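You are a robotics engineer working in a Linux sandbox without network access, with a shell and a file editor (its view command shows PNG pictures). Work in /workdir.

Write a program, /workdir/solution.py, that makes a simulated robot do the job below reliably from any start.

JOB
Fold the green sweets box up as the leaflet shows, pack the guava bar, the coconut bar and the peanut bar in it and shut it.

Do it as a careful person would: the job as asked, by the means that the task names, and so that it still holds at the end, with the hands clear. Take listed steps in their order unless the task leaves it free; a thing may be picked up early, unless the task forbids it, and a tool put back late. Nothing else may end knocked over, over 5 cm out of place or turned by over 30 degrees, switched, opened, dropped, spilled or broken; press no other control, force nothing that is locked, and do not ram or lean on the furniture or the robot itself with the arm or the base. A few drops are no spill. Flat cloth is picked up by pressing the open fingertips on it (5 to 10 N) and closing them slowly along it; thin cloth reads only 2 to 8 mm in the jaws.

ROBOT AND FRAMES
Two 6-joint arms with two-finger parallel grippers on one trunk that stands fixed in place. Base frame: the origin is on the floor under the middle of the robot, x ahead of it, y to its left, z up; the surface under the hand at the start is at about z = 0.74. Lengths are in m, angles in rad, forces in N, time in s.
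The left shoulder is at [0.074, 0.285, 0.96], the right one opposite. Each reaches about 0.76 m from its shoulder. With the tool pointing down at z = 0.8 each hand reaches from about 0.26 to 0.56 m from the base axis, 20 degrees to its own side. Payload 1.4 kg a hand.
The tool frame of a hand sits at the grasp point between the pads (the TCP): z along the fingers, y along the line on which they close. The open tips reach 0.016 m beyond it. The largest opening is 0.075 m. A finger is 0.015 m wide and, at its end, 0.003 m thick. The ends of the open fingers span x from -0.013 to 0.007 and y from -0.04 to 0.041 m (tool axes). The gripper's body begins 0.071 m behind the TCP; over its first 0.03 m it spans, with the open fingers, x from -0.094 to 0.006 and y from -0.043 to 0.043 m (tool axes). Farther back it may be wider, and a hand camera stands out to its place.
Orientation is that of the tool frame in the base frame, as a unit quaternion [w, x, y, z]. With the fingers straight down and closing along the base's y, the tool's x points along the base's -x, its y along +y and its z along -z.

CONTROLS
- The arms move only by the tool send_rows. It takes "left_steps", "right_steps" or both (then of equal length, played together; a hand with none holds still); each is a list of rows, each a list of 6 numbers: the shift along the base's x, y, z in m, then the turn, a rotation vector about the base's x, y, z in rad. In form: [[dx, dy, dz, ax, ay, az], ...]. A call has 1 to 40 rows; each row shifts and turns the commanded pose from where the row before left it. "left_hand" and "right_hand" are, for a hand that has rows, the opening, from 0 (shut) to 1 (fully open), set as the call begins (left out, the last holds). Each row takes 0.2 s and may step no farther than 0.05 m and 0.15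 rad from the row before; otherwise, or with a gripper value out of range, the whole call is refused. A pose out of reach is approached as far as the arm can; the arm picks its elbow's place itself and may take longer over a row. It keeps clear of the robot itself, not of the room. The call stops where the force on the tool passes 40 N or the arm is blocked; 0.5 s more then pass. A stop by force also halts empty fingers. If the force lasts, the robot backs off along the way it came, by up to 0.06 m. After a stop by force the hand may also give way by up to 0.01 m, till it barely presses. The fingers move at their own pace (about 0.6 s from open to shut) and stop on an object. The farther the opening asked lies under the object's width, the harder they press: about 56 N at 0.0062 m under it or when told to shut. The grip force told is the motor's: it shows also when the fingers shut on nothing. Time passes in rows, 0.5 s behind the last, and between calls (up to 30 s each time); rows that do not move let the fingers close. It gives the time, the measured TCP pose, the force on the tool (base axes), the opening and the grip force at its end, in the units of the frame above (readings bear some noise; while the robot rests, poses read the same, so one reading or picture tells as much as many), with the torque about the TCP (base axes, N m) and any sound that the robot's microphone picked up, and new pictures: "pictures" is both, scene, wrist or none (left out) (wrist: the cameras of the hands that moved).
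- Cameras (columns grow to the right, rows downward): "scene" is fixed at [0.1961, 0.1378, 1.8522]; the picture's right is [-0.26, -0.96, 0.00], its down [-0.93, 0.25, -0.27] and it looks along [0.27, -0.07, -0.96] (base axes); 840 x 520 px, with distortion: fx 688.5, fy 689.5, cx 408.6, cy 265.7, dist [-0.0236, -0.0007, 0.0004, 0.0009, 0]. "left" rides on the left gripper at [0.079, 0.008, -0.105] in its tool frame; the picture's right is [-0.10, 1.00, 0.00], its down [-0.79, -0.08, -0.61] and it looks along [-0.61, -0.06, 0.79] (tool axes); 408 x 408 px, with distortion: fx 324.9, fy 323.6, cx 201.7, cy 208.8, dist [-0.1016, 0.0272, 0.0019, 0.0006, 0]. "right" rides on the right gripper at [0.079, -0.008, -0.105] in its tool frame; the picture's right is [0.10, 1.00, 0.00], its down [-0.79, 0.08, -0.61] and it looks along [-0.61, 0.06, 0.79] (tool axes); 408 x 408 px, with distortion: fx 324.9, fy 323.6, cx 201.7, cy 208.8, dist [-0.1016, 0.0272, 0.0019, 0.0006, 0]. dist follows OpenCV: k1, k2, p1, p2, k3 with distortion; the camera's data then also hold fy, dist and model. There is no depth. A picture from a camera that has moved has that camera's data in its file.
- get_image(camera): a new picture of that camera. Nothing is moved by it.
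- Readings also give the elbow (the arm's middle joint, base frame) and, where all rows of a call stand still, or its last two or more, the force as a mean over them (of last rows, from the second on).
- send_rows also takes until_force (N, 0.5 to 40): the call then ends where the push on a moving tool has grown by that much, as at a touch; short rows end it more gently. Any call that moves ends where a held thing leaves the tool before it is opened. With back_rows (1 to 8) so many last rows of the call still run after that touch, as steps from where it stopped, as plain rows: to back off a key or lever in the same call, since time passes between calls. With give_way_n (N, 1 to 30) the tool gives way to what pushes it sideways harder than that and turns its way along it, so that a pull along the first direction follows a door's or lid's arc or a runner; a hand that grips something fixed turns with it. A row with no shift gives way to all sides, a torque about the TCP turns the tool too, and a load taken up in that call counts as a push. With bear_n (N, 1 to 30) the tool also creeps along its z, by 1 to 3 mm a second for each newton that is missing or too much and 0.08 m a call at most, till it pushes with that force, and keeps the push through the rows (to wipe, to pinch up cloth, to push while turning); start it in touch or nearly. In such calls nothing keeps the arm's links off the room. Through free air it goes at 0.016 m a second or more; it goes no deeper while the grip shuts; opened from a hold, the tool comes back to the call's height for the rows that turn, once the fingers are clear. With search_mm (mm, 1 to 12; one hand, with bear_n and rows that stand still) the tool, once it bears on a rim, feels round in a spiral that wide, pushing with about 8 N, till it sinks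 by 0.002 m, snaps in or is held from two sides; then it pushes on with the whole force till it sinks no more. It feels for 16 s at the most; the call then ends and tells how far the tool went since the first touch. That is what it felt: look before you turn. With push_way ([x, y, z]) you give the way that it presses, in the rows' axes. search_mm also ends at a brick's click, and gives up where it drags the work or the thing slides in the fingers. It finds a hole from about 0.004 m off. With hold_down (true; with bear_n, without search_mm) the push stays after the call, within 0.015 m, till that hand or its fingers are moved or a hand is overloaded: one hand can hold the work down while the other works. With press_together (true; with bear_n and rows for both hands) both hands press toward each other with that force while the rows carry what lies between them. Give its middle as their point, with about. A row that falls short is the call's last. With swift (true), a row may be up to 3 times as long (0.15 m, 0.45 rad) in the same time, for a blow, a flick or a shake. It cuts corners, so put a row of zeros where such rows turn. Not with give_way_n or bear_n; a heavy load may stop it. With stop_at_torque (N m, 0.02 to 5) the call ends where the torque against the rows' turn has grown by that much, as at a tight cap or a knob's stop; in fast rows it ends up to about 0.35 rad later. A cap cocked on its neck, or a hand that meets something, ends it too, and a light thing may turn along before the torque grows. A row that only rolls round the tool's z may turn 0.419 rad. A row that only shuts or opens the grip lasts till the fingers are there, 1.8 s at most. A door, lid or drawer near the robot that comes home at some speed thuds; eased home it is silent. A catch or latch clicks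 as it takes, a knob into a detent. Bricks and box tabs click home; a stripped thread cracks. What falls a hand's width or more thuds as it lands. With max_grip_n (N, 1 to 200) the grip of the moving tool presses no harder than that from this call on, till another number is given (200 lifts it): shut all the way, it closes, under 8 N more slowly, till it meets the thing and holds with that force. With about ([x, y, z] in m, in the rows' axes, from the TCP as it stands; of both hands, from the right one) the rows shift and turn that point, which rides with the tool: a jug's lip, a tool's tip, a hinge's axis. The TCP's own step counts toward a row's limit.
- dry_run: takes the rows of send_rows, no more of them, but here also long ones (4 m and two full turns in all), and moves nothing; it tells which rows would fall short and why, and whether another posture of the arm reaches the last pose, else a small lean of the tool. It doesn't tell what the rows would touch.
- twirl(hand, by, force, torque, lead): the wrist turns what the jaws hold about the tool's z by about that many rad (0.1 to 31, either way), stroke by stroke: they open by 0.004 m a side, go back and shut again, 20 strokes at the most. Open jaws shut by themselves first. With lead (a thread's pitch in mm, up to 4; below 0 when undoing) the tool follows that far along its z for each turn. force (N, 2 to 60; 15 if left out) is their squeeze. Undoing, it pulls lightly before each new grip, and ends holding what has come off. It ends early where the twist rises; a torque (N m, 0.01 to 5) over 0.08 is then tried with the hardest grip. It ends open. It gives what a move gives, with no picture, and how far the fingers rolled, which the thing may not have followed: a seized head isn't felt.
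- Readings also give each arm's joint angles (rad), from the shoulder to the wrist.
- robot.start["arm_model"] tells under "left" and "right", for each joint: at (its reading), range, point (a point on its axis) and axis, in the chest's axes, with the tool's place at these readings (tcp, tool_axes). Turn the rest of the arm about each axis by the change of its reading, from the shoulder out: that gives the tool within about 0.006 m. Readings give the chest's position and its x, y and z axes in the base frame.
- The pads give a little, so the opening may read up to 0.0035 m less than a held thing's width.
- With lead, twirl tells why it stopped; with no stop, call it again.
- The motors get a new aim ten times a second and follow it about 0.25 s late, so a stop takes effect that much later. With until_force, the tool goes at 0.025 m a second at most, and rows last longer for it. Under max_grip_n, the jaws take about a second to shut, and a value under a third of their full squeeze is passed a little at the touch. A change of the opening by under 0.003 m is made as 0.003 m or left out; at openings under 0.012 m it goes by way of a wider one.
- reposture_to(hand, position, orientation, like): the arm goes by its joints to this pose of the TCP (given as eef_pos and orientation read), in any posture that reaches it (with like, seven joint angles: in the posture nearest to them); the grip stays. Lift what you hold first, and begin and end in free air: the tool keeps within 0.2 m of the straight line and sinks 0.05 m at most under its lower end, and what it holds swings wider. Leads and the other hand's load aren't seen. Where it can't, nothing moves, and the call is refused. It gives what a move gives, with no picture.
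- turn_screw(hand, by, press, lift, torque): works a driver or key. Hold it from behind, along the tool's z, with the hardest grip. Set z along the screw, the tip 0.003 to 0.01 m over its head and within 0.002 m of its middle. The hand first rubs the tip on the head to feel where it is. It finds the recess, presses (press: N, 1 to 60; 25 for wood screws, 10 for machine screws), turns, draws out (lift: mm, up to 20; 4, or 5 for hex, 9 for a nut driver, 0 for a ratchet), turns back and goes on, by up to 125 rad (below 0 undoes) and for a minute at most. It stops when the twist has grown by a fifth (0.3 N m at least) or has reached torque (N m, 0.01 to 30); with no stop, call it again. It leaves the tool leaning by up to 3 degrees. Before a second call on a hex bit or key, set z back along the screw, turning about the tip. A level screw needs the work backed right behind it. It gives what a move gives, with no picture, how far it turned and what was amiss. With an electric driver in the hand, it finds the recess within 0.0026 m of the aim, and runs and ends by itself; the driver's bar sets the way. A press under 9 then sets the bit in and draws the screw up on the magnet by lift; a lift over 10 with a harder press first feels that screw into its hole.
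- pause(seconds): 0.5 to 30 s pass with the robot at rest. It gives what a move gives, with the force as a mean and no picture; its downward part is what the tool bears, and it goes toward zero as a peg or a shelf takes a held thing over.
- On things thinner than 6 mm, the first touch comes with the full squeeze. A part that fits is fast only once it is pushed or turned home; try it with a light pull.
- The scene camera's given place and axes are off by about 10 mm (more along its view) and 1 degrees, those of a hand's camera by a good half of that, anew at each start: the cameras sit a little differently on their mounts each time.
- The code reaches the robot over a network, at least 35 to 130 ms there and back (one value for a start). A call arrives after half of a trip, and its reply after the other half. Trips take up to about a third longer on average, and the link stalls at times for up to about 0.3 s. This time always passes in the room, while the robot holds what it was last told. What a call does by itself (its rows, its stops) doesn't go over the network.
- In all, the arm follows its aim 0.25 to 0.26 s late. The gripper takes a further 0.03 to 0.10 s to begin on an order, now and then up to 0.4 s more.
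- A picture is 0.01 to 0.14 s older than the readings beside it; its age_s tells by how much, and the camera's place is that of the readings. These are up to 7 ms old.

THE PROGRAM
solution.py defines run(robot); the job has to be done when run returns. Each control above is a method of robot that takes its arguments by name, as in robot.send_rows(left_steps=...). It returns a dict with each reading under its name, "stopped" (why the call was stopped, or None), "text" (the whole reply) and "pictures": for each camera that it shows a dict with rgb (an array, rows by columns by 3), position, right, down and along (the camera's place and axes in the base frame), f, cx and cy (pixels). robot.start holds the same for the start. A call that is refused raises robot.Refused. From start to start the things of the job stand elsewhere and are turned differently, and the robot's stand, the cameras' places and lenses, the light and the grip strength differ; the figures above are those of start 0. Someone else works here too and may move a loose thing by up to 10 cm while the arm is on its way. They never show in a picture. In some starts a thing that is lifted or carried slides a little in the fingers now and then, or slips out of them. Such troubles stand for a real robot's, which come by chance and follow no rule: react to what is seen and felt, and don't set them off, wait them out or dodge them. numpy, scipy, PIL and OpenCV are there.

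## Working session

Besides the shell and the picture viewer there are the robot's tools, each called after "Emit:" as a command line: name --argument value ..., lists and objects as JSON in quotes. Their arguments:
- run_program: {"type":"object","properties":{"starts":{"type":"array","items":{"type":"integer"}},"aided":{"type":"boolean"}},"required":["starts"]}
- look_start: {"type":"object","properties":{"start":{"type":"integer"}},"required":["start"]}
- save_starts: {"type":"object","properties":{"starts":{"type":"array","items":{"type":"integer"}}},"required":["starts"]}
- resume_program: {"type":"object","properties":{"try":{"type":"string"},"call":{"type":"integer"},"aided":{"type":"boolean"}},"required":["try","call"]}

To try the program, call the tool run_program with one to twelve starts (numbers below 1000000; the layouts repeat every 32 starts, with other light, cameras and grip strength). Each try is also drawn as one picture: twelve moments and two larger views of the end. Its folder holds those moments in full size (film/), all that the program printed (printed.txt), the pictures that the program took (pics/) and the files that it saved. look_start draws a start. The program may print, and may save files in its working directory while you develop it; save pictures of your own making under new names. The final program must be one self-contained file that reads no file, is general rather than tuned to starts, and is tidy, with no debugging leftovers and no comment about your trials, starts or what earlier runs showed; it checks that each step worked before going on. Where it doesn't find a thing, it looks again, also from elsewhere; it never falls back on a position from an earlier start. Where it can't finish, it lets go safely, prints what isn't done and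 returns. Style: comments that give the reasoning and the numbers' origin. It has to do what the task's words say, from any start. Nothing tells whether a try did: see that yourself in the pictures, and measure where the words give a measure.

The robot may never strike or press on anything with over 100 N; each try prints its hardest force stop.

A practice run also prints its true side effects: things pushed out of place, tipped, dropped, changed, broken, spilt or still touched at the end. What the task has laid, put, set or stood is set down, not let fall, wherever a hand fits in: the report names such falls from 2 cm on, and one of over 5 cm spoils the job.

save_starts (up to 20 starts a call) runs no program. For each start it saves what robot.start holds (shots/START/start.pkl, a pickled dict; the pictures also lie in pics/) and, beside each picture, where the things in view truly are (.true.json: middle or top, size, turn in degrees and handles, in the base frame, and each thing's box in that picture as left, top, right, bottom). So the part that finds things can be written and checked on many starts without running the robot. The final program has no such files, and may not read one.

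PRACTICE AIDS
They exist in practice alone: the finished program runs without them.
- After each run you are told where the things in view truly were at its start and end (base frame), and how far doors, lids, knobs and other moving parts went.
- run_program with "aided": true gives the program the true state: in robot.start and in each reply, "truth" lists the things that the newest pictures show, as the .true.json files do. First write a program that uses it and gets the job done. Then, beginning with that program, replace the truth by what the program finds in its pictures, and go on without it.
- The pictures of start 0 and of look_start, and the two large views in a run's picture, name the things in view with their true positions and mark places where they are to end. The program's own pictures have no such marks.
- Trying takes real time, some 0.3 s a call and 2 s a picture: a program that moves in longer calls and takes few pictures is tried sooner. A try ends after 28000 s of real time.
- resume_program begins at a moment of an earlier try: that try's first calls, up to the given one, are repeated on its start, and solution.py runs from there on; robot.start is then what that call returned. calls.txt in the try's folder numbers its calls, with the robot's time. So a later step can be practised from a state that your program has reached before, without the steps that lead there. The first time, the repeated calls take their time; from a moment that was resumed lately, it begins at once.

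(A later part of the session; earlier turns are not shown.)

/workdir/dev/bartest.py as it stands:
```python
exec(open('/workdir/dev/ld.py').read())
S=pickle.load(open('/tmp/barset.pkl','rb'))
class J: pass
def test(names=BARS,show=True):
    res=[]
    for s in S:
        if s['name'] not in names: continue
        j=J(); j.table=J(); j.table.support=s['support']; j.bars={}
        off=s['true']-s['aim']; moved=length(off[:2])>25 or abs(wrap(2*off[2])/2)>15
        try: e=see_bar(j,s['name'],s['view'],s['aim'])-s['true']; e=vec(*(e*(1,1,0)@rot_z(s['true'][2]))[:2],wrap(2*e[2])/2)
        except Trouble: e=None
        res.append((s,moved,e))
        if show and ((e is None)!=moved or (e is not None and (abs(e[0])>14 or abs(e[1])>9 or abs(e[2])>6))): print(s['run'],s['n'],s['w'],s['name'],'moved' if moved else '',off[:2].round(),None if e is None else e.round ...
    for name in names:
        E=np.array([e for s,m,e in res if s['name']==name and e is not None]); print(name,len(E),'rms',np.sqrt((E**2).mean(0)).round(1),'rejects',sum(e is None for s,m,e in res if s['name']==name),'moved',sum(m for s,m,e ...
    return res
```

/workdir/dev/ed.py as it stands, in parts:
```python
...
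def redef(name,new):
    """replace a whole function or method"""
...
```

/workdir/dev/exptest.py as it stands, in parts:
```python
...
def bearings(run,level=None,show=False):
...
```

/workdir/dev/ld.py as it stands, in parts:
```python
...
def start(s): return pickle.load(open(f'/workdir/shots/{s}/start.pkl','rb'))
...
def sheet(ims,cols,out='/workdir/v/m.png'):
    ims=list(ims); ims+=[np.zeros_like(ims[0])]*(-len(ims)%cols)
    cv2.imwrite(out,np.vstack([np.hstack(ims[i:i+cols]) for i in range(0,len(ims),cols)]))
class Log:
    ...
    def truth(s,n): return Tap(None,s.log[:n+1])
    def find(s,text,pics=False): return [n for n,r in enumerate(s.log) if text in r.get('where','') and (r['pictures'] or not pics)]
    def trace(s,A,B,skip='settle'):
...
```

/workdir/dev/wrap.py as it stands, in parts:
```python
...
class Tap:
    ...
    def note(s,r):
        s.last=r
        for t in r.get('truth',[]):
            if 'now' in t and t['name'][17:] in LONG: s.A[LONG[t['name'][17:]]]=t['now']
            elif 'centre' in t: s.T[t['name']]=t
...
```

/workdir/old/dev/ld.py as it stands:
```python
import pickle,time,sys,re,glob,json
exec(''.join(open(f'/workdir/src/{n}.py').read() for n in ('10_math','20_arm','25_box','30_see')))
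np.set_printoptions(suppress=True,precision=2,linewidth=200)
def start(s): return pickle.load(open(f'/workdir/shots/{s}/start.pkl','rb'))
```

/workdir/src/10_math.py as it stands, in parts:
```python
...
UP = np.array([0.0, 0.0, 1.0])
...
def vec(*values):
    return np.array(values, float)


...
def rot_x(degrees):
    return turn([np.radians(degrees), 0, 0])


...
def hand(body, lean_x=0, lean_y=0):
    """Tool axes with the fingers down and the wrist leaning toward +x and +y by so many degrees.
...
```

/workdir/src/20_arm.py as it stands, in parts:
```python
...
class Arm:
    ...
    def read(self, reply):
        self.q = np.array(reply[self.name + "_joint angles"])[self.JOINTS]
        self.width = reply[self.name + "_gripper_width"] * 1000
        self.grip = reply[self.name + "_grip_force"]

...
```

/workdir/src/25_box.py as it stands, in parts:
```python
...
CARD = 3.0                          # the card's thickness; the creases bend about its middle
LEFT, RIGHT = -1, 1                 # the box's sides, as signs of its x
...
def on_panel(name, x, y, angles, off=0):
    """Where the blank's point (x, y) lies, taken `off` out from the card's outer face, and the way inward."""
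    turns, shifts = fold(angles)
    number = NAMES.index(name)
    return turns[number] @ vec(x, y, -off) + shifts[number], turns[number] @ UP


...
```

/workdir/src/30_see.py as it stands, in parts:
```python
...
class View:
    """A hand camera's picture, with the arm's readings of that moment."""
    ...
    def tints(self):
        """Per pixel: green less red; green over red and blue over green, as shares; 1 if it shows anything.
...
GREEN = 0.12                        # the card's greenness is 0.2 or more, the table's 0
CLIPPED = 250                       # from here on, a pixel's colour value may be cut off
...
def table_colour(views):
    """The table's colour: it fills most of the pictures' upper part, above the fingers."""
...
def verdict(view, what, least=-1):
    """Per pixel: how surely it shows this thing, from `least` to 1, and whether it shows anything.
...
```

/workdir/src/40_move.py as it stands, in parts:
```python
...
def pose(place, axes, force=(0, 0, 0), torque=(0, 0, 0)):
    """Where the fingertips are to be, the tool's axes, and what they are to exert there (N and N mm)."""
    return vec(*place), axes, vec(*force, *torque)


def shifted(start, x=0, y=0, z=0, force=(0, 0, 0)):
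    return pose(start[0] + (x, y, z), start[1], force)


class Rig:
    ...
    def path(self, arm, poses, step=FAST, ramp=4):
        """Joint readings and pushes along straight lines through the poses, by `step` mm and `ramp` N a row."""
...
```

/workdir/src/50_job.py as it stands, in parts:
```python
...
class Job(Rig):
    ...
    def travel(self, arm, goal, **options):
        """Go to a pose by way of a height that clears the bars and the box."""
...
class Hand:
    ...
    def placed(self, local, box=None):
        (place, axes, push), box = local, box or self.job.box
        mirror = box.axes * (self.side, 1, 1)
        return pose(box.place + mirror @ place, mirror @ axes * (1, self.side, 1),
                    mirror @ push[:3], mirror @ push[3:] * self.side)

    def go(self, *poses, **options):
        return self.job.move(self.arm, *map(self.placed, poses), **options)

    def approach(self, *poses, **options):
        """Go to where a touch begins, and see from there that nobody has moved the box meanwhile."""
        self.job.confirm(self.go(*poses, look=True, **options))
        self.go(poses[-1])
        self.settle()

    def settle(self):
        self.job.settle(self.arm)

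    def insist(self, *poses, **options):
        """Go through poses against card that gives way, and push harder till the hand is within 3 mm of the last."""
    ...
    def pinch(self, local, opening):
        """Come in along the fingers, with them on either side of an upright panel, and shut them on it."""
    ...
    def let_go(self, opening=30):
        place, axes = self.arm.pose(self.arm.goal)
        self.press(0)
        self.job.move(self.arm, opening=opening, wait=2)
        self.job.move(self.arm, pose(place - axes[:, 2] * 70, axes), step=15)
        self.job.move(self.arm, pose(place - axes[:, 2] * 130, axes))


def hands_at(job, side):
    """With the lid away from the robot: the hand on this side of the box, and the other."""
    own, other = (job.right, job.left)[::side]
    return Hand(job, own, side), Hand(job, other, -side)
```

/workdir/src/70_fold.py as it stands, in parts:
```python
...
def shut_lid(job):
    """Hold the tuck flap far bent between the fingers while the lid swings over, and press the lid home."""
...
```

Emit:
save_starts --starts '[1020,1021,1022,1023,1024,1025,1026,1027,1028,1029,1030,1031,1032,1033,1034,1035,1036,1037,1038,1039]'

```text
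shots/1020: start.pkl, pics/000_scene.true.json, pics/000_right.true.json, pics/000_left.true.json
shots/1021: start.pkl, pics/000_scene.true.json, pics/000_right.true.json, pics/000_left.true.json
shots/1022: start.pkl, pics/000_scene.true.json, pics/000_right.true.json, pics/000_left.true.json
shots/1023: start.pkl, pics/000_scene.true.json, pics/000_right.true.json, pics/000_left.true.json
shots/1024: start.pkl, pics/000_scene.true.json, pics/000_right.true.json, pics/000_left.true.json
shots/1025: start.pkl, pics/000_scene.true.json, pics/000_right.true.json, pics/000_left.true.json
shots/1026: start.pkl, pics/000_scene.true.json, pics/000_right.true.json, pics/000_left.true.json
shots/1027: start.pkl, pics/000_scene.true.json, pics/000_right.true.json, pics/000_left.true.json
shots/1028: start.pkl, pics/000_scene.true.json, pics/000_right.true.json, pics/000_left.true.json
shots/1029: start.pkl, pics/000_scene.true.json, pics/000_right.true.json, pics/000_left.true.json
shots/1030: start.pkl, pics/000_scene.true.json, pics/000_right.true.json, pics/000_left.true.json
shots/1031: start.pkl, pics/000_scene.true.json, pics/000_right.true.json, pics/000_left.true.json
shots/1032: start.pkl, pics/000_scene.true.json, pics/000_right.true.json, pics/000_left.true.json
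shots/1033: start.pkl, pics/000_scene.true.json, pics/000_right.true.json, pics/000_left.true.json
shots/1034: start.pkl, pics/000_scene.true.json, pics/000_right.true.json, pics/000_left.true.json
shots/1035: start.pkl, pics/000_scene.true.json, pics/000_right.true.json, pics/000_left.true.json
shots/1036: start.pkl, pics/000_scene.true.json, pics/000_right.true.json, pics/000_left.true.json
shots/1037: start.pkl, pics/000_scene.true.json, pics/000_right.true.json, pics/000_left.true.json
shots/1038: start.pkl, pics/000_scene.true.json, pics/000_right.true.json, pics/000_left.true.json
shots/1039: start.pkl, pics/000_scene.true.json, pics/000_right.true.json, pics/000_left.true.json
```

Emit:
save_starts --starts '[1040,1041,1042,1043,1044,1045,1046,1047,1048,1049,1050,1051,1052,1053,1054,1055,1056,1057,1058,1059]'

```text
shots/1040: start.pkl, pics/000_scene.true.json, pics/000_right.true.json, pics/000_left.true.json
shots/1041: start.pkl, pics/000_scene.true.json, pics/000_right.true.json, pics/000_left.true.json
shots/1042: start.pkl, pics/000_scene.true.json, pics/000_right.true.json, pics/000_left.true.json
shots/1043: start.pkl, pics/000_scene.true.json, pics/000_right.true.json, pics/000_left.true.json
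shots/1044: start.pkl, pics/000_scene.true.json, pics/000_right.true.json, pics/000_left.true.json
shots/1045: start.pkl, pics/000_scene.true.json, pics/000_right.true.json, pics/000_left.true.json
shots/1046: start.pkl, pics/000_scene.true.json, pics/000_right.true.json, pics/000_left.true.json
shots/1047: start.pkl, pics/000_scene.true.json, pics/000_right.true.json, pics/000_left.true.json
shots/1048: start.pkl, pics/000_scene.true.json, pics/000_right.true.json, pics/000_left.true.json
shots/1049: start.pkl, pics/000_scene.true.json, pics/000_right.true.json, pics/000_left.true.json
shots/1050: start.pkl, pics/000_scene.true.json, pics/000_right.true.json, pics/000_left.true.json
shots/1051: start.pkl, pics/000_scene.true.json, pics/000_right.true.json, pics/000_left.true.json
shots/1052: start.pkl, pics/000_scene.true.json, pics/000_right.true.json, pics/000_left.true.json
shots/1053: start.pkl, pics/000_scene.true.json, pics/000_right.true.json, pics/000_left.true.json
shots/1054: start.pkl, pics/000_scene.true.json, pics/000_right.true.json, pics/000_left.true.json
shots/1055: start.pkl, pics/000_scene.true.json, pics/000_right.true.json, pics/000_left.true.json
shots/1056: start.pkl, pics/000_scene.true.json, pics/000_right.true.json, pics/000_left.true.json
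shots/1057: start.pkl, pics/000_scene.true.json, pics/000_right.true.json, pics/000_left.true.json
shots/1058: start.pkl, pics/000_scene.true.json, pics/000_right.true.json, pics/000_left.true.json
shots/1059: start.pkl, pics/000_scene.true.json, pics/000_right.true.json, pics/000_left.true.json
```

Emit:
save_starts --starts '[1060,1061,1062,1063,1064,1065,1066,1067,1068,1069,1070,1071,1072,1073,1074,1075,1076,1077,1078,1079]'

```text
shots/1060: start.pkl, pics/000_scene.true.json, pics/000_right.true.json, pics/000_left.true.json
shots/1061: start.pkl, pics/000_scene.true.json, pics/000_right.true.json, pics/000_left.true.json
shots/1062: start.pkl, pics/000_scene.true.json, pics/000_right.true.json, pics/000_left.true.json
shots/1063: start.pkl, pics/000_scene.true.json, pics/000_right.true.json, pics/000_left.true.json
shots/1064: start.pkl, pics/000_scene.true.json, pics/000_right.true.json, pics/000_left.true.json
shots/1065: start.pkl, pics/000_scene.true.json, pics/000_right.true.json, pics/000_left.true.json
shots/1066: start.pkl, pics/000_scene.true.json, pics/000_right.true.json, pics/000_left.true.json
shots/1067: start.pkl, pics/000_scene.true.json, pics/000_right.true.json, pics/000_left.true.json
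shots/1068: start.pkl, pics/000_scene.true.json, pics/000_right.true.json, pics/000_left.true.json
shots/1069: start.pkl, pics/000_scene.true.json, pics/000_right.true.json, pics/000_left.true.json
shots/1070: start.pkl, pics/000_scene.true.json, pics/000_right.true.json, pics/000_left.true.json
shots/1071: start.pkl, pics/000_scene.true.json, pics/000_right.true.json, pics/000_left.true.json
shots/1072: start.pkl, pics/000_scene.true.json, pics/000_right.true.json, pics/000_left.true.json
shots/1073: start.pkl, pics/000_scene.true.json, pics/000_right.true.json, pics/000_left.true.json
shots/1074: start.pkl, pics/000_scene.true.json, pics/000_right.true.json, pics/000_left.true.json
shots/1075: start.pkl, pics/000_scene.true.json, pics/000_right.true.json, pics/000_left.true.json
shots/1076: start.pkl, pics/000_scene.true.json, pics/000_right.true.json, pics/000_left.true.json
shots/1077: start.pkl, pics/000_scene.true.json, pics/000_right.true.json, pics/000_left.true.json
shots/1078: start.pkl, pics/000_scene.true.json, pics/000_right.true.json, pics/000_left.true.json
shots/1079: start.pkl, pics/000_scene.true.json, pics/000_right.true.json, pics/000_left.true.json
```

Emit:
save_starts --starts '[1080,1081,1082,1083,1084,1085,1086,1087,1088,1089,1090,1091,1092,1093,1094,1095,1096,1097,1098,1099]'

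```text
shots/1080: start.pkl, pics/000_scene.true.json, pics/000_right.true.json, pics/000_left.true.json
shots/1081: start.pkl, pics/000_scene.true.json, pics/000_right.true.json, pics/000_left.true.json
shots/1082: start.pkl, pics/000_scene.true.json, pics/000_right.true.json, pics/000_left.true.json
shots/1083: start.pkl, pics/000_scene.true.json, pics/000_right.true.json, pics/000_left.true.json
shots/1084: start.pkl, pics/000_scene.true.json, pics/000_right.true.json, pics/000_left.true.json
shots/1085: start.pkl, pics/000_scene.true.json, pics/000_right.true.json, pics/000_left.true.json
shots/1086: start.pkl, pics/000_scene.true.json, pics/000_right.true.json, pics/000_left.true.json
shots/1087: start.pkl, pics/000_scene.true.json, pics/000_right.true.json, pics/000_left.true.json
shots/1088: start.pkl, pics/000_scene.true.json, pics/000_right.true.json, pics/000_left.true.json
shots/1089: start.pkl, pics/000_scene.true.json, pics/000_right.true.json, pics/000_left.true.json
shots/1090: start.pkl, pics/000_scene.true.json, pics/000_right.true.json, pics/000_left.true.json
shots/1091: start.pkl, pics/000_scene.true.json, pics/000_right.true.json, pics/000_left.true.json
shots/1092: start.pkl, pics/000_scene.true.json, pics/000_right.true.json, pics/000_left.true.json
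shots/1093: start.pkl, pics/000_scene.true.json, pics/000_right.true.json, pics/000_left.true.json
shots/1094: start.pkl, pics/000_scene.true.json, pics/000_right.true.json, pics/000_left.true.json
shots/1095: start.pkl, pics/000_scene.true.json, pics/000_right.true.json, pics/000_left.true.json
shots/1096: start.pkl, pics/000_scene.true.json, pics/000_right.true.json, pics/000_left.true.json
shots/1097: start.pkl, pics/000_scene.true.json, pics/000_right.true.json, pics/000_left.true.json
shots/1098: start.pkl, pics/000_scene.true.json, pics/000_right.true.json, pics/000_left.true.json
shots/1099: start.pkl, pics/000_scene.true.json, pics/000_right.true.json, pics/000_left.true.json
```

```bash
cd /workdir && dev/x <<'E'
out=[]
for d in glob.glob('/workdir/shots/*'):
    s=int(os.path.basename(d)); p=start(s)['pictures']
    for c in ('left','right','scene'):
        rgb=p[c]['rgb'][:330:3,::3].reshape(-1,3).astype(float)
        m=(rgb[:,0]>0.9*rgb[:,1])&(rgb[:,0]<1.35*rgb[:,1])&(rgb[:,1]>0.7*np.percentile(rgb[:,1],95))
        if m.sum()>300: out.append((np.median(rgb[m],0),s,c,(rgb[m]>251).mean(0)))
out.sort(key=lambda o:-o[0][1]-o[0][2]*.01)
w=[o for o in out if o[2]!='scene']; print(len(w))
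for o in w[:16]+w[-6:]: print(o[1],o[2],o[0],o[3].round(2).tolist())
print([(o[1],int(o[0][1])) for o in out if o[2]=='scene'][:6])
r=np.array([o[0]/o[0][1] for o in w]); print(np.percentile(r,[0,2,50,98,100],axis=0).round(2))
E
```

```text
264
22 right [247. 252. 227.] [0.31, 0.55, 0.0]
1021 right [236. 229. 201.] [0.01, 0.02, 0.01]
26 right [232. 228. 201.] [0.0, 0.0, 0.0]
1040 right [242. 225. 186.] [0.17, 0.0, 0.0]
1017 left [234. 224. 189.] [0.01, 0.0, 0.0]
1007 right [239. 223. 180.] [0.0, 0.0, 0.0]
1069 right [220. 216. 192.] [0.0, 0.0, 0.0]
1023 left [222. 215. 186.] [0.05, 0.03, 0.0]
1018 right [223. 214. 180.] [0.0, 0.0, 0.0]
11 right [215.5 214.  172. ] [0.0, 0.01, 0.0]
1033 right [227. 213. 175.] [0.0, 0.0, 0.0]
1089 right [217. 211. 188.] [0.0, 0.0, 0.0]
1018 left [216. 211. 172.] [0.0, 0.0, 0.0]
1024 right [218. 208. 177.] [0.0, 0.0, 0.0]
1092 left [226. 208. 166.] [0.0, 0.0, 0.0]
24 right [214. 207. 170.] [0.0, 0.0, 0.0]
1 left [139. 137. 117.] [0.0, 0.0, 0.0]
1001 left [127. 135. 122.] [0.0, 0.0, 0.0]
1053 left [142. 135. 109.] [0.0, 0.0, 0.0]
1025 left [143. 129. 100.] [0.0, 0.0, 0.0]
1047 left [128. 128. 109.] [0.0, 0.0, 0.0]
1050 right [134. 123.  96.] [0.0, 0.0, 0.0]
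[(1089, 224), (1018, 207), (1000, 206), (1052, 206), (2, 201), (1040, 201)]
[[0.9 1.  0.7]
 [1.  1.  0.7]
 [1.1 1.  0.8]
 [1.1 1.  0.9]
 [1.2 1.  0.9]]
```

```bash
cd /workdir && dev/e <<'E'
rep('''np.abs(rgb[:, channel] - (CLIPPED - 6)) < 8]''','''(rgb[:, channel] > CLIPPED - 30) & (rgb[:, channel] < CLIPPED - 5)]''')
rep('''    if what == "table":             # with its green cut off, the cream table looks bluer than it is
        blue = np.where((view.picture["rgb"][..., 1:] < CLIPPED) @ (-1, 1) > 0, 0, blue)
''','''    if what == "table" and view.arm.table_colour[1] > 0.9 * CLIPPED:
        # With its green cut off, the table looks too blue. What is burnt out wholly only just counts as table.
        rgb = view.picture["rgb"]
        blue = np.where(rgb[..., 1] < CLIPPED, blue, 0.026 * (rgb[..., 2] >= CLIPPED))
''')
rep('''        red, green, blue = colours.transpose(2, 0, 1)
''','''        red, green, blue = colours.transpose(2, 0, 1)
        red = np.where(self.picture["rgb"][..., 0] < CLIPPED, red, np.maximum(red, green))
''')
E
dev/x <<'E'
exec(open('dev/exptest.py').read())
j,vs=bearings('067_start89'); print(j.left.table_colour)
def m(a): return cv2.cvtColor(np.clip(a,0,255).astype(np.uint8),cv2.COLOR_GRAY2BGR)[::-1,::-1]
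ims=[m(j.table.support*4)]
for run in ('067_start86','067_start88','067_start91','066_start74','066_start72'):
    for level in (None,250,270,290):
        j,vs=bearings(run,level)
        if level in(None,290): ims.append(m(j.table.support*4))
sheet(ims,3)
E
```

```text
067_start89 None tint change ['-0.036 -0.075', '0.000 0.000'] lost 0 won 5303 {'g': 7, 'c': 0, 'p': 4}
[318.9 295.6 221. ]
067_start86 None tint change ['0.000 0.000', '0.000 0.000'] lost 0 won 0 {'g': 0, 'c': 7, 'p': 2}
067_start86 250 tint change ['-0.020 -0.001', '-0.022 0.001'] lost 0 won 0 {'g': 0, 'c': 7, 'p': 2}
067_start86 270 tint change ['-0.014 -0.016', '-0.027 -0.017'] lost 0 won 1 {'g': 0, 'c': 8, 'p': 2}
067_start86 290 tint change ['-0.014 -0.021', '-0.021 -0.030'] lost 0 won 0 {'g': 0, 'c': 476, 'p': 2}
067_start88 None tint change ['0.000 0.000', '0.000 0.000'] lost 0 won 0 {'g': 12, 'c': 19, 'p': 13}
067_start88 250 tint change ['-0.017 -0.001', '-0.015 -0.002'] lost 0 won 5 {'g': 12, 'c': 15, 'p': 13}
067_start88 270 tint change ['-0.015 -0.011', '-0.009 -0.015'] lost 0 won 4 {'g': 12, 'c': 19, 'p': 13}
067_start88 290 tint change ['-0.019 -0.018', '-0.004 -0.016'] lost 0 won 4 {'g': 12, 'c': 225, 'p': 13}
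067_start91 None tint change ['0.000 0.000', '0.000 0.000'] lost 0 won 0 {'g': 4, 'c': 2, 'p': 5}
067_start91 250 tint change ['-0.031 0.000', '-0.027 -0.001'] lost 0 won 0 {'g': 4, 'c': 2, 'p': 5}
067_start91 270 tint change ['-0.025 -0.013', '-0.015 -0.019'] lost 0 won 0 {'g': 4, 'c': 146, 'p': 5}
067_start91 290 tint change ['-0.020 -0.020', '-0.021 -0.022'] lost 0 won 0 {'g': 4, 'c': 146, 'p': 5}
066_start74 None tint change ['0.000 0.000', '0.000 0.000'] lost 0 won 0 {'g': 4, 'c': 4, 'p': 3}
066_start74 250 tint change ['-0.043 0.002', '-0.027 -0.002'] lost 0 won 0 {'g': 4, 'c': 4, 'p': 3}
066_start74 270 tint change ['-0.018 -0.033', '-0.016 -0.022'] lost 0 won 0 {'g': 4, 'c': 87, 'p': 3}
066_start74 290 tint change ['-0.024 -0.036', '-0.012 -0.035'] lost 0 won 0 {'g': 4, 'c': 378, 'p': 3}
066_start72 None tint change ['0.000 0.000', '0.000 0.000'] lost 0 won 0 {'g': 6, 'c': 0, 'p': 5}
066_start72 250 tint change ['-0.012 -0.001', '-0.023 -0.001'] lost 0 won 139 {'g': 6, 'c': 4, 'p': 5}
066_start72 270 tint change ['-0.007 -0.013', '0.002 -0.024'] lost 0 won 509 {'g': 6, 'c': 0, 'p': 5}
066_start72 290 tint change ['-0.005 -0.019', '0.031 -0.027'] lost 0 won 513 {'g': 6, 'c': 70, 'p': 5}
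```

View /workdir/v/m.png

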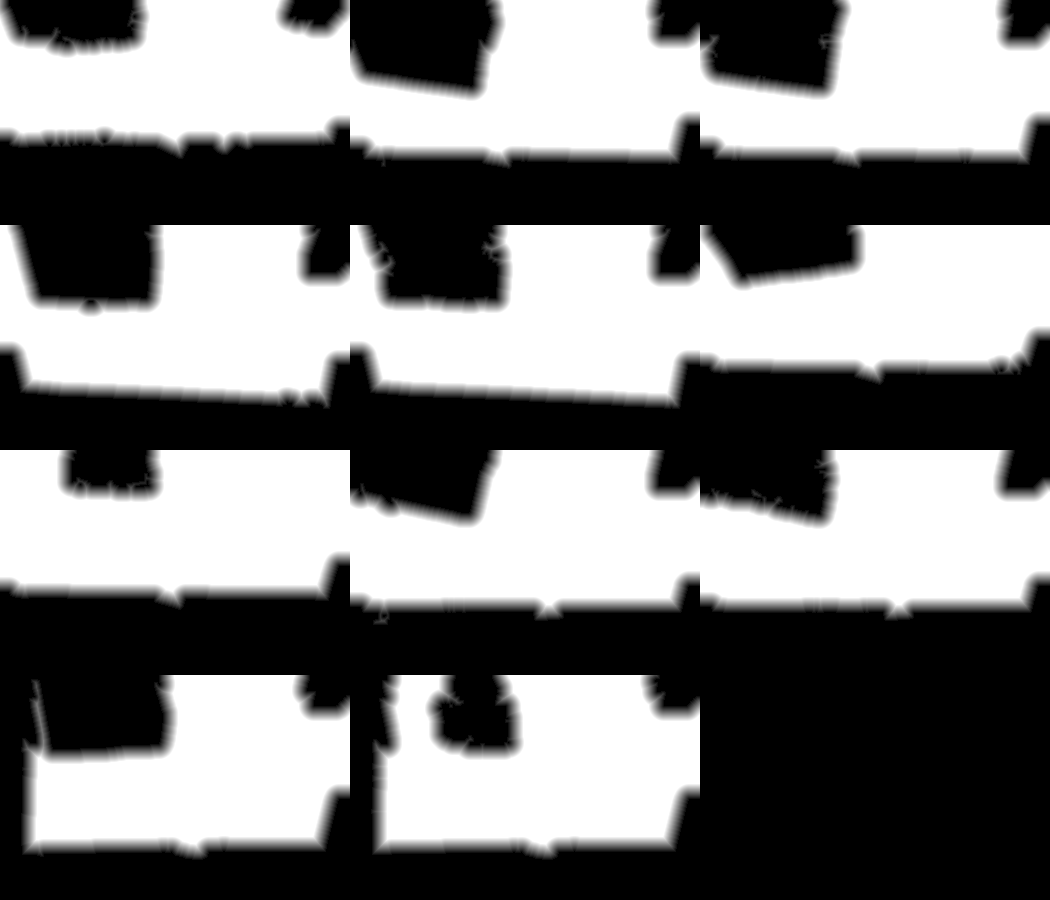

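```bash
cd /workdir && dev/e <<'E'
redef('verdict','''def verdict(view, what, least=-1):
    """Per pixel: how surely it shows this thing, from `least` to 1, and whether it shows anything.

    The numbers are the tints that lie midway between the thing's own and those of its surroundings.
    """
    (_, green, blue, shows), rgb, most = view.tints.transpose(2, 0, 1), view.picture["rgb"], 1
    if view.arm.table_colour[1] > 0.9 * CLIPPED:
        # A camera that cuts off the table's green shows it too blue, and the white wrapper only as bluer still.
        if what == "table":
            blue = np.where(rgb[..., 1] < CLIPPED, blue, 0.026 * (rgb[..., 2] >= CLIPPED))     # burnt out: in doubt
        most = 6 if what == "coconut" else 1
    margins = {"card": [(green - GREEN) / 0.05],
               "table": [(0.08 - np.abs(green)) / 0.02, (0.028 - blue) / 0.01, (blue + 0.15) / 0.02],
               "guava": [(-0.18 - green) / 0.1, (blue + 0.12) / 0.05],
               "peanut": [(-0.27 - blue) / 0.1, (green + 0.25) / 0.05],
               "coconut": [(blue - 0.028) / 0.02, (green + 0.1) / 0.05 * most]}[what]
    return np.dstack([np.clip(np.min(margins, axis=0), least, most), shows])
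''')
E
(python dev/barset.py; dev/x <<'E'
exec(open('dev/bartest.py').read())
import copy
S0=[s for s in S if s['name']=='coconut'][::2]
for level in (None,250,275):
    S=[]
    for s in S0:
        v=s['view']; a=copy.copy(v.arm); g=level/a.table_colour[1] if level else 1
        a.table_colour=a.table_colour*g*(np.float32((1.04,1.02,1)) if level else 1)
        w=View(a,dict(v.picture,rgb=np.clip(v.picture['rgb']*g,0,255).astype(np.uint8))); w.q=v.q
        S.append(dict(s,view=w))
    print(level); test(('coconut',),False)
E
) > /tmp/o1.txt 2>&1 &
dev/x <<'E'
exec(open('dev/exptest.py').read())
for run in ('067_start86','067_start88','067_start91','066_start74','066_start72'):
    for level in (250,270,290): bearings(run,level)
E
wait; cat /tmp/o1.txt
```

```text
067_start86 250 tint change ['-0.020 -0.001', '-0.022 0.001'] lost 0 won 0 {'g': 0, 'c': 7, 'p': 2}
067_start86 270 tint change ['-0.014 -0.016', '-0.027 -0.017'] lost 0 won 1 {'g': 0, 'c': 7, 'p': 2}
067_start86 290 tint change ['-0.014 -0.021', '-0.021 -0.030'] lost 0 won 0 {'g': 0, 'c': 7, 'p': 2}
067_start88 250 tint change ['-0.017 -0.001', '-0.015 -0.002'] lost 0 won 5 {'g': 12, 'c': 15, 'p': 13}
067_start88 270 tint change ['-0.015 -0.011', '-0.009 -0.015'] lost 0 won 4 {'g': 12, 'c': 15, 'p': 13}
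067_start88 290 tint change ['-0.019 -0.018', '-0.004 -0.016'] lost 0 won 4 {'g': 12, 'c': 15, 'p': 13}
067_start91 250 tint change ['-0.031 0.000', '-0.027 -0.001'] lost 0 won 0 {'g': 4, 'c': 2, 'p': 5}
067_start91 270 tint change ['-0.025 -0.013', '-0.015 -0.019'] lost 0 won 0 {'g': 4, 'c': 2, 'p': 5}
067_start91 290 tint change ['-0.020 -0.020', '-0.021 -0.022'] lost 0 won 0 {'g': 4, 'c': 2, 'p': 5}
066_start74 250 tint change ['-0.043 0.002', '-0.027 -0.002'] lost 0 won 0 {'g': 4, 'c': 4, 'p': 3}
066_start74 270 tint change ['-0.018 -0.033', '-0.016 -0.022'] lost 0 won 0 {'g': 4, 'c': 1, 'p': 3}
066_start74 290 tint change ['-0.024 -0.036', '-0.012 -0.035'] lost 0 won 0 {'g': 4, 'c': 930, 'p': 3}
066_start72 250 tint change ['-0.012 -0.001', '-0.023 -0.001'] lost 0 won 139 {'g': 6, 'c': 4, 'p': 5}
066_start72 270 tint change ['-0.007 -0.013', '0.002 -0.024'] lost 0 won 509 {'g': 6, 'c': 0, 'p': 5}
066_start72 290 tint change ['-0.005 -0.019', '0.031 -0.027'] lost 0 won 513 {'g': 6, 'c': 0, 'p': 5}
510
None
coconut 97 rms [3.9 2.8 0.9] rejects 2 moved 2
250
coconut 97 rms [3.9 2.8 0.9] rejects 2 moved 2
275
coconut 92 rms [3.9 2.8 0.8] rejects 7 moved 2
```

```bash
cd /workdir && dev/e <<'E'
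rep('from contextlib import suppress','from contextlib import contextmanager, suppress')
redef('bend_tuck','''@contextmanager
def backed(job):
    """The light box would slide away from work on its lid, so the left hand stands behind it meanwhile."""
    worker, backstop = hands_at(job, RIGHT)
    behind, aside = pose((10, 68, 16), hand(90, 58)), pose((160, 70, 110), hand(90, 40, -10))
    job.travel(backstop.arm, backstop.placed(aside), opening=0)
    backstop.approach(shifted(behind, 100, 10, 25))
    backstop.go(shifted(behind, y=9), behind, step=12)
    backstop.settle()
    yield worker
    backstop.go(shifted(behind, y=9), shifted(behind, 100, 10, 25), aside, step=20)


def bend_tuck(job):
    """Take the tuck flap by its end and turn it about its crease. A mere push would bend the lid instead."""
    now, job.working = job.box.angles, {"lid": 0, "tuck": 50}

    def on_tuck(lid, tuck, most, force=0):
        place = on_panel("tuck", 0, 229.1 + 32, {"back": 90, "lid": lid, "tuck": tuck}, -CARD / 2)[0]
        return pose(place, rot_x(min(lid + tuck, most)) @ hand(180, 30), -force * UP)

    with backed(job) as worker:
        # Fingers that come in level would bring the wrist too near the robot's body.
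        worker.pinch(on_tuck(now["lid"], now["tuck"], 65), 55)
        keys = np.linspace((now["lid"], now["tuck"]), (0, 98), 6)[1:]
        worker.go(*(on_tuck(lid, tuck, 92, 2.5) for lid, tuck in keys), step=8, wait=5)
        worker.go(on_tuck(0, 60, 92), step=8)
        worker.let_go(45)
''')
redef('shut_lid','''def shut_lid(job):
    """Hold the tuck flap far bent between the fingers while the lid swings over, and press the lid home."""
    now, job.working = job.box.angles, {"lid": 90, "tuck": 88}

    def fingers(place, finger, opening, pitch, force):
        """The front (-1) or the rear (1) fingertip at this place, with the fingers pitched backward."""
        return pose(place - rot_x(pitch) @ vec(0, finger * opening / 2, 0), rot_x(pitch) @ hand(180, 22), force)

    def on_tuck(lid, tuck, opening, out=34, force=3, off=1):
        place = on_panel("tuck", 0, 229.1 + out, {"back": 90, "lid": lid, "tuck": tuck}, off)[0]
        return fingers(place, -1, opening, np.interp(lid, (0, 10, 26, 67), (10, 3, 3, 38)), -force * UP)

    def on_lid(lid, opening, pitch, force=2):
        place, inward = on_panel("lid", 0, 193, {"back": 90, "lid": lid}, 1)
        return fingers(place, 1, opening, pitch, inward * force)

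    with backed(job) as worker:
        if now["lid"] < 72:
            over = shifted(on_tuck(now["lid"], now["tuck"], 60, 40, off=10), z=20)
            job.travel(worker.arm, worker.placed(shifted(over, x=100, z=25)), opening=60)
            worker.approach(over, step=25)
            # While the lid is upright it bears the push like a strut; once it leans, it would give way before the flap.
            worker.go(on_tuck(now["lid"], now["tuck"], 60, 40, 0), on_tuck(3, 75, 60, 38), step=8)
            worker.insist(on_tuck(5, 90, 60, 38), on_tuck(8, 108, 60, 36), step=8)
            worker.insist(on_tuck(14, 118, 42), opening=42, step=8)
            # 110 degrees take the flap's edge past the front wall; the rest allows for the fingers sitting too high.
            worker.insist(on_tuck(24, 128, 31), opening=31, step=8)
            # The fingers may open only when the flap's edge is down behind the front wall.
            worker.insist(*(on_tuck(lid, 128, 31) for lid in (32, 42, 52, 60, 68)), step=7)
            worker.go(on_lid(70, 50, 22, 4), opening=50, step=6, ramp=8)
        else:
            job.travel(worker.arm, worker.placed(on_lid(55, 60, 8, 0)), opening=60)
        worker.go(on_lid(78, 60, 8), on_lid(90, 60, 0), on_lid(90, 60, 0, 8), opening=60, step=6)
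        worker.go(*(on_lid(lid, 60, 0, 0) for lid in (90, 84, 70)), step=4)
        worker.go(pose((40, -60, 140), hand(180, 22)))
''')
E
dev/x <<'E'
import glob
for d in sorted(glob.glob('runs/06[5-7]*')):
    L=Log(d[5:]); ns=[n for n in L.find('insist')]
    if not ns: continue
    T=L.truth(ns[0]); o=[]
    for n in range(ns[0],min(ns[0]+30,len(L.log))):
        r=L.log[n]; T.note(r)
        if not r['where'].startswith('insist'): break
        if not L.log[n+1]['where'].startswith('insist:9'): o.append('%.0f/%.0f'%(T.A['lid'],T.A['tuck']))
    print(d[5:],*o,'wings %.0f %.0f'%(T.A['wing',1],T.A['wing',-1]))
E
```

```text
065_start64 17/106 19/112 32/116 72/106 wings 89 89
065_start66 13/112 16/113 37/107 74/102 wings 89 89
065_start68 13/108 17/113 36/108 71/104 wings 89 89
065_start69 14/108 15/113 27/112 36/113 71/108 wings 89 89
065_start70 11/112 15/113 35/109 71/103 wings 91 90
065_start71 14/114 15/115 36/114 70/109 wings 89 89
066_start73 14/113 13/116 33/113 69/113 wings 89 90
066_start74 11/115 13/116 34/114 69/111 wings 89 89
066_start76 12/108 14/115 24/118 32/121 70/117 wings 89 89
066_start80 15/115 13/116 31/113 68/106 wings 89 89
066_start82 11/112 14/116 34/114 72/106 wings 89 90
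067_start86 12/114 14/115 36/111 69/112 wings 89 89
067_start88 12/113 16/114 34/113 70/109 wings 89 89
067_start91 15/112 16/115 36/113 70/107 wings 89 89
067_start92 13/105 19/110 38/101 72/86 wings 89 89
067_start93 10/116 16/111 37/107 60/101 wings 89 90
067_start94 13/114 14/115 33/116 70/111 wings 90 89
067_start95 13/115 14/115 32/117 71/112 wings 89 89
```

Emit:
resume_program --try "067_start92" --call 573 --aided true

```text
start 92: the program ran to its end; ended at 1339 s after 39 calls; force stops 0; side effects: none; picture: runs/073_start92/film.png
truly, at the start (base frame, m): green sweets box middle [0.482, -0.079, 0.741], turned -162.0 degrees; guava bar middle [0.374, 0.338, 0.748], turned 146.0 degrees; green sweets box inside top [0.484, -0.083, 0.743], turned -162.0 degrees; coconut bar middle [0.477, -0.406, 0.748], turned 12.0 degrees; peanut bar middle [0.398, 0.141, 0.748], turned 73.0 degrees; green sweets box right front ear middle [0.356, -0.029, 0.741], turned to -0.0 degrees (shut 90.0, open 0.0); green sweets box right inner wall middle [0.307, -0.136, 0.741], turned to -0.0 degrees (shut 90.0, open 0.0); green sweets box right wall top middle [0.34, -0.125, 0.741], turned to -0.0 degrees (shut 90.0, open 0.0); green sweets box front wall middle [0.455, 0.004, 0.741], turned to 0.0 degrees (shut 90.0, open 0.0); green sweets box right outer wall middle [0.373, -0.115, 0.741], turned to -0.0 degrees (shut 90.0, open 0.0); green sweets box right back ear middle [0.409, -0.194, 0.741], turned to 0.0 degrees (shut 90.0, open 0.0); green sweets box left front ear middle [0.556, 0.036, 0.741], turned to -0.0 degrees (shut 90.0, open 0.0); green sweets box right lid wing middle [0.446, -0.275, 0.741], turned to 0.0 degrees (shut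 90.0, open 0.0); green sweets box back wall middle [0.51, -0.163, 0.741], turned to -0.0 degrees (shut 90.0, open 0.0); green sweets box lid middle [0.536, -0.245, 0.741], turned to -0.0 degrees (shut 90.0, open 0.0); green sweets box left outer wall middle [0.592, -0.044, 0.741], turned to -0.0 degrees (shut 90.0, open 0.0)
truly, at the end (base frame, m): green sweets box right wall top middle [0.402, -0.101, 0.805], turned to 81.0 degrees (shut 90.0, open 0.0); green sweets box left wall top middle [0.404, 0.059, 0.805], turned to 80.0 degrees (shut 90.0, open 0.0); green sweets box right outer wall middle [0.402, -0.105, 0.773], turned to 89.6 degrees (shut 90.0, open 0.0); green sweets box right lid wing middle [0.403, -0.094, 0.779], turned to 89.1 degrees (shut 90.0, open 0.0); green sweets box left outer wall middle [0.404, 0.062, 0.773], turned to 89.6 degrees (shut 90.0, open 0.0); green sweets box right inner wall middle [0.402, -0.098, 0.775], turned to 98.3 degrees (shut 90.0, open 0.0); green sweets box left lid wing middle [0.405, 0.051, 0.779], turned to 89.1 degrees (shut 90.0, open 0.0); green sweets box left inner wall middle [0.404, 0.055, 0.775], turned to 99.2 degrees (shut 90.0, open 0.0); green sweets box lid middle [0.403, -0.021, 0.802], turned to 91.4 degrees (shut 90.0, open 0.0); green sweets box front wall middle [0.346, -0.021, 0.773], turned to 89.3 degrees (shut 90.0, open 0.0); green sweets box tuck flap middle [0.349, -0.021, 0.772], turned to 88.2 degrees (shut 90.0, open 0.0); green sweets box back wall middle [0.459, -0.022, 0.773], turned to 91.0 degrees (shut 90.0, open 0.0)
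truly, parts that move: green sweets box right front ear turns from 90 (shut) to 0 (open) degrees: -0 at the start, -36.4 to 172 on the way, 89.5 at the end; green sweets box right inner wall turns from 90 (shut) to 0 (open) degrees: -0 at the start, -0 to 110.8 on the way, 98.3 at the end; green sweets box right wall top turns from 90 (shut) to 0 (open) degrees: -0 at the start, -0.1 to 99.2 on the way, 81 at the end; green sweets box front wall turns from 90 (shut) to 0 (open) degrees: 0 at the start, 0 to 150.4 on the way, 89.3 at the end; green sweets box right outer wall turns from 90 (shut) to 0 (open) degrees: -0 at the start, -0.1 to 90.5 on the way, 89.6 at the end; green sweets box right back ear turns from 90 (shut) to 0 (open) degrees: 0 at the start, -21.6 to 161.1 on the way, 89.5 at the end; green sweets box left front ear turns from 90 (shut) to 0 (open) degrees: -0 at the start, -36.4 to 172 on the way, 89.5 at the end; green sweets box right lid wing turns from 90 (shut) to 0 (open) degrees: 0 at the start, -1.4 to 166.5 on the way, 89.1 at the end
[(1283.9, 1283.9), ([0.3105, 0.1588, 0.946], [0.3106, 0.1587, 0.946])]
troubles 0 | The box is folded, packed and shut.
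```

```bash
cd /workdir && ls runs | tail -3 && dev/x <<'E'
L=Log('073_start92'); n=len(L.log); print(n); L.trace(n-32,n)
E
```

```text
067_start94
067_start95
073_start92
613
582 settle:11 L -9,70,17 g -10,68,16 F -0,-2,0 w0 box 406,-19,-90,0,0  
583 shut_lid:19 R 99,67,262 g 100,66,261 F 1,-3,-2 w60  
584 shut_lid:20 R -0,66,236 g -0,66,236 F 2,-2,-1 w60  
585 shut_lid:20 R -1,67,232 g -0,66,236 F -3,6,2 w60  
587 settle:11 R -1,65,235 g -0,66,236 F -2,4,0 w60  
588 shut_lid:22 R -1,40,189 g 0,44,188 F -4,6,3 w60 L9 T72  
589 insist:2 R 1,31,162 g -0,38,162 F 2,-5,3 w60 L15 T99  
590 insist:9 R 1,32,161 g -0,38,162 F -1,1,5 w60 T103  
591 insist:9 R 0,35,161 g -0,38,162 F 0,-3,4 w60  
592 insist:9 R 1,37,161 g -0,38,162 F 1,-1,4 w60 T107  
593 insist:2 R -0,21,152 g 0,24,151 F -2,3,3 w42 T113  
594 insist:9 R -1,20,151 g 0,24,151 F -1,3,3 w42  
595 insist:9 R -0,22,152 g 0,24,151 F 0,1,2 w42  
596 insist:2 R -1,18,149 g 0,9,136 F -0,2,6 w31 T123 box 404,-19,-90,0,0  
597 insist:9 R -1,7,142 g 0,9,136 F -2,2,6 w31 L25  
598 insist:9 R -1,4,138 g 0,9,136 F -2,2,7 w31 L28  
599 insist:9 R 0,4,138 g 0,9,136 F 1,-1,6 w31  
600 insist:9 R 1,4,137 g 0,9,136 F 1,-4,5 w31  
601 insist:2 R -1,-7,126 g 0,-26,82 F 1,-0,2 w31 L40 STOP 
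602 insist:2 R -1,-31,76 g 0,-26,82 F -1,1,3 w31 L76 T119  
603 insist:9 R -0,-30,77 g 0,-26,82 F -1,-0,3 w31  
604 insist:9 R 1,-27,79 g 0,-26,82 F 0,-1,1 w31 box 407,-19,-90,0,0 STOP 
605 insist:9 R -1,-24,85 g 0,-26,82 F 0,-3,-1 w31 L72 T115 box 410,-18,-90,0,0  
606 insist:9 R -0,-25,83 g 0,-26,82 F -0,-1,-0 w31  
607 shut_lid:29 R 5,-43,73 g -0,-35,82 F 2,-2,2 w50 L79 T99 box 404,-20,-91,0,0  
608 shut_lid:32 R 5,-49,66 g -0,-47,67 F 1,-4,8 w60 L91 T88  
609 shut_lid:33 R -0,-41,92 g -0,-42,92 F -2,3,-1 w60  
610 shut_lid:34 R 39,-59,141 g 40,-60,140 F -2,2,-0 w60  
611 backed:10 L -160,73,109 g -160,70,110 F -0,4,-0 w0  
612 look:10 L -180,-84,191 g -179,-86,190 F 1,2,1 w75 R 172,-93,192 g 173,-94,190 F -0,1,0 w75  
```

Emit:
resume_program --try "067_start93" --call 539 --aided true

```text
start 93: the program ran to its end; ended at 1585 s after 183 calls; force stops 0; side effects: none; picture: runs/074_start93/film.png
truly, at the start (base frame, m): green sweets box middle [0.297, -0.135, 0.741], turned -105.0 degrees; guava bar middle [0.426, 0.093, 0.748], turned -13.0 degrees; green sweets box inside top [0.301, -0.136, 0.743], turned -105.0 degrees; coconut bar middle [0.266, -0.376, 0.748], turned 171.0 degrees; peanut bar middle [0.352, 0.306, 0.748], turned -66.0 degrees; green sweets box right back ear middle [0.353, -0.259, 0.741], turned to 0.0 degrees (shut 90.0, open 0.0); green sweets box right outer wall middle [0.267, -0.246, 0.741], turned to -0.0 degrees (shut 90.0, open 0.0); green sweets box right wall top middle [0.258, -0.28, 0.741], turned to 0.0 degrees (shut 90.0, open 0.0); green sweets box right inner wall middle [0.249, -0.313, 0.741], turned to 0.0 degrees (shut 90.0, open 0.0); green sweets box back wall middle [0.382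, -0.158, 0.741], turned to -0.0 degrees (shut 90.0, open 0.0); green sweets box right front ear middle [0.186, -0.214, 0.741], turned to -0.0 degrees (shut 90.0, open 0.0); green sweets box right lid wing middle [0.441, -0.273, 0.741], turned to 0.0 degrees (shut 90.0, open 0.0); green sweets box front wall middle [0.212, -0.112, 0.741], turned to 0.0 degrees (shut 90.0, open 0.0); green sweets box lid middle [0.466, -0.181, 0.741], turned to -0.0 degrees (shut 90.0, open 0.0); green sweets box left front ear middle [0.241, -0.011, 0.741], turned to -0.0 degrees (shut 90.0, open 0.0); green sweets box left inner wall middle [0.345, 0.043, 0.741], turned to 0.0 degrees (shut 90.0, open 0.0)
truly, at the end (base frame, m): green sweets box middle [0.427, 0.131, 0.741], turned -95.0 degrees; guava bar middle [0.438, 0.157, 0.751], turned -4.0 degrees; green sweets box inside top [0.431, 0.131, 0.743], turned -95.0 degrees; coconut bar middle [0.435, 0.105, 0.751], turned 176.0 degrees; peanut bar middle [0.439, 0.13, 0.768], turned -5.0 degrees; green sweets box left lid wing middle [0.443, 0.202, 0.842], turned to 89.9 degrees (shut 90.0, open 0.0); green sweets box left wall top middle [0.434, 0.211, 0.805], turned to 81.5 degrees (shut 90.0, open 0.0); green sweets box tuck flap middle [0.404, 0.133, 0.909], turned to 45.3 degrees (shut 90.0, open 0.0); green sweets box left outer wall middle [0.435, 0.214, 0.773], turned to 89.6 degrees (shut 90.0, open 0.0); green sweets box left inner wall middle [0.434, 0.207, 0.775], turned to 97.8 degrees (shut 90.0, open 0.0); green sweets box lid middle [0.457, 0.128, 0.853], turned to 28.6 degrees (shut 90.0, open 0.0); green sweets box front wall middle [0.371, 0.136, 0.773], turned to 90.5 degrees (shut 90.0, open 0.0); green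 sweets box back wall middle [0.483, 0.126, 0.773], turned to 90.0 degrees (shut 90.0, open 0.0); green sweets box right lid wing middle [0.43, 0.058, 0.842], turned to 88.2 degrees (shut 90.0, open 0.0); green sweets box right wall top middle [0.419, 0.051, 0.805], turned to 81.9 degrees (shut 90.0, open 0.0); green sweets box right inner wall middle [0.42, 0.055, 0.774], turned to 97.3 degrees (shut 90.0, open 0.0)
truly, parts that move: green sweets box right back ear turns from 90 (shut) to 0 (open) degrees: 0 at the start, -17.1 to 160.1 on the way, 89.5 at the end; green sweets box right outer wall turns from 90 (shut) to 0 (open) degrees: -0 at the start, -0.1 to 90.4 on the way, 89.6 at the end; green sweets box right wall top turns from 90 (shut) to 0 (open) degrees: 0 at the start, -0.1 to 99.1 on the way, 81.9 at the end; green sweets box right inner wall turns from 90 (shut) to 0 (open) degrees: 0 at the start, 0 to 103.2 on the way, 97.3 at the end; green sweets box back wall turns from 90 (shut) to 0 (open) degrees: -0 at the start, -0.2 to 144.1 on the way, 90 at the end; green sweets box right front ear turns from 90 (shut) to 0 (open) degrees: -0 at the start, -55.7 to 172 on the way, 89.7 at the end; green sweets box right lid wing turns from 90 (shut) to 0 (open) degrees: 0 at the start, -1.4 to 167.1 on the way, 88.2 at the end; green sweets box front wall turns from 90 (shut) to 0 (open) degrees: 0 at the start, 0 to 155.8 on the way, 90.5 at the end
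[(1225.2, 1225.2), ([0.3086, 0.1609, 0.9477], [0.3088, 0.1605, 0.9479])]
troubles 7 | Stopped: it did not work to shut the lid. Not done: shut the box.
```

```bash
cd /workdir; cat runs/074_start93/full.txt | cut -c1-160; dev/x <<'E'
L=Log('074_start93'); L.trace(540,590)
L=Log('073_start92'); print(L.log[601]['stopped']); print(L.log[604]['stopped'])
E
```

```text
shut lid 558 t1266 421,-25,-92 d11,-1,-1 F91 B90 L24 T129!35 RFE90 RBE90 RW89 RO90 RT82 RI97 LFE90 LBE90 LW90 LO90 LT81 LI98
Trouble on the way to shut the lid: the box is not where it was.
shut lid 582 t1311 428,20,-93 d12,1,-1 T139!37
Trouble on the way to shut the lid: the box is not where it was.
(390/86) shut lid 600 t1352 433,72,-92 d11,1,-0 T152!38
Trouble on the way to shut the lid: the box is not where it was.
(118/370) shut lid 627 t1401 437,132,-96 d10,1,-1 L29 T45
629 STOP backed:6 stopped in row 5 (left hand): the arm was blocked; the commanded pose is now the measured one
Trouble on the way to shut the lid: a hand was stopped on its way.
(415/55) shut lid 644 t1442 438,131,-96 d11,-0,-1
Trouble on the way to shut the lid: the right hand cannot reach [437. 131. 207.].
(418/51) shut lid 667 t1486 438,131,-96 d11,0,-1
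Trouble on the way to shut the lid: the right hand cannot reach [438. 131. 207.].
(415/52) shut lid 691 t1529 438,131,-96 d11,0,-1
Trouble on the way to shut the lid: the right hand cannot reach [437. 131. 207.].
(417/52) shut lid 714 t1571 438,131,-96 d11,0,-1
Stopped: it did not work to shut the lid. Not done: shut the box.
calls 722 t 1585.4
540 backed:5 L -159,72,117 g -160,70,110 F 1,-4,-0 w0 box 404,-23,-91,0,0  
541 backed:6 L -109,82,48 g -110,78,41 F 1,-7,2 w0  
542 backed:6 L -110,77,41 g -110,78,41 F -2,6,-2 w0  
543 backed:7 L -11,68,15 g -10,68,16 F 0,4,-2 w0  
544 pinch:3 R 66,-158,178 g 65,-159,175 F 0,-0,1 w55  
545 pinch:4 R 36,-110,156 g 35,-112,153 F 1,-1,2 w55  
546 pinch:4 R 36,-110,155 g 35,-112,153 F 2,0,1 w55  
548 settle:11 R 34,-112,155 g 35,-112,153 F 1,1,1 w55  
549 pinch:5 R -0,-58,126 g -0,-57,127 F 2,-2,2 w55  
550 pinch:7 R -5,-55,137 g -0,-57,127 F 1,-3,2 w2 L56 T12 box 411,-20,-91,0,0  
551 bend_tuck:12 R -7,20,173 g -0,25,170 F 2,-2,3 w2 L7 T80  
552 bend_tuck:13 R -3,25,189 g 0,29,190 F 1,-1,-3 w2 T53  
553 press:2  
554 let_go:3 R -4,25,190 g 0,29,190 F -1,-0,-1 w45 L20 T46  
555 let_go:4 R 34,-24,226 g 35,-24,220 F -2,2,-0 w45 L24 T35 box 410,-24,-91,0,0  
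556 let_go:5 R 64,-70,251 g 65,-69,246 F -1,1,1 w45  
557 backed:10 L -158,72,115 g -160,70,110 F 0,5,-1 w0  
558 look:10 L -169,-90,197 g -170,-94,190 F 1,2,0 w75 R 173,-87,191 g 175,-86,190 F -0,-2,-1 w75  
559 backed:5 L -161,72,115 g -160,70,110 F 1,-3,0 w0  
560 backed:6 L -111,80,47 g -110,78,41 F -0,-3,0 w0  
561 backed:6 L -111,80,47 g -110,78,41 F -1,-3,1 w0  
564 settle:11 L -109,80,41 g -110,78,41 F -0,1,1 w0  
565 backed:7 L -11,65,10 g -10,68,16 F 0,4,-3 w0  
566 settle:11 L -10,68,15 g -10,68,16 F 1,4,-2 w0  
567 shut_lid:19 R 100,11,180 g 100,13,180 F -1,2,1 w60  
568 shut_lid:20 R 23,6,156 g -0,13,155 F 6,-4,1 w60 L30 T71 box 421,18,-90,6,4  
569 ease:2  
570 release:2 R 21,5,155 g -0,13,155 F 6,-3,1 w74 L33 T67  
571 draw_back:3 R 19,10,212 g 18,11,213 F 1,-3,-1 w74 L24 T37 box 417,19,-93,0,0  
572 rest:4 R 399,-113,233 g 398,-109,230 F -0,0,0 w74  
574 settle:11 R 399,-109,230 g 398,-109,230 F -1,-1,-0 w74  
575 ease:2  
576 release:2 L -11,69,17 g -10,68,16 F -0,3,-0 w14  
577 draw_back:3 L -51,69,59 g -53,68,58 F 0,4,-1 w14  
578 draw_back:3 L -94,70,101 g -96,68,100 F 1,2,-2 w14  
579 rest:4 L -441,-132,234 g -441,-133,230 F -2,2,2 w14  
581 settle:11 L -442,-133,231 g -441,-133,230 F 0,2,1 w14  
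582 look:10 L -170,-96,187 g -171,-95,190 F -0,1,2 w75 R 174,-85,191 g 177,-85,190 F 0,1,0 w74  
583 backed:5 L -160,71,108 g -160,70,110 F -1,2,-0 w0  
584 backed:6 L -109,79,40 g -110,78,41 F 1,-6,1 w0  
585 backed:6  
586 backed:7 L -11,65,11 g -10,68,16 F 0,2,-2 w0  
587 settle:11 L -9,68,18 g -10,68,16 F 0,2,-2 w0  
588 shut_lid:19 R 99,18,174 g 100,17,174 F -1,2,1 w60  
589 shut_lid:20 R 26,7,150 g -0,17,149 F 8,-5,2 w60 L35 T55 box 427,66,-92,3,2  
590 ease:2  
stopped in row 4 (right hand): the held thing left the tool; the commanded pose is now the measured one
stopped in row 1 (right hand): the held thing left the tool; the commanded pose is now the measured one
```

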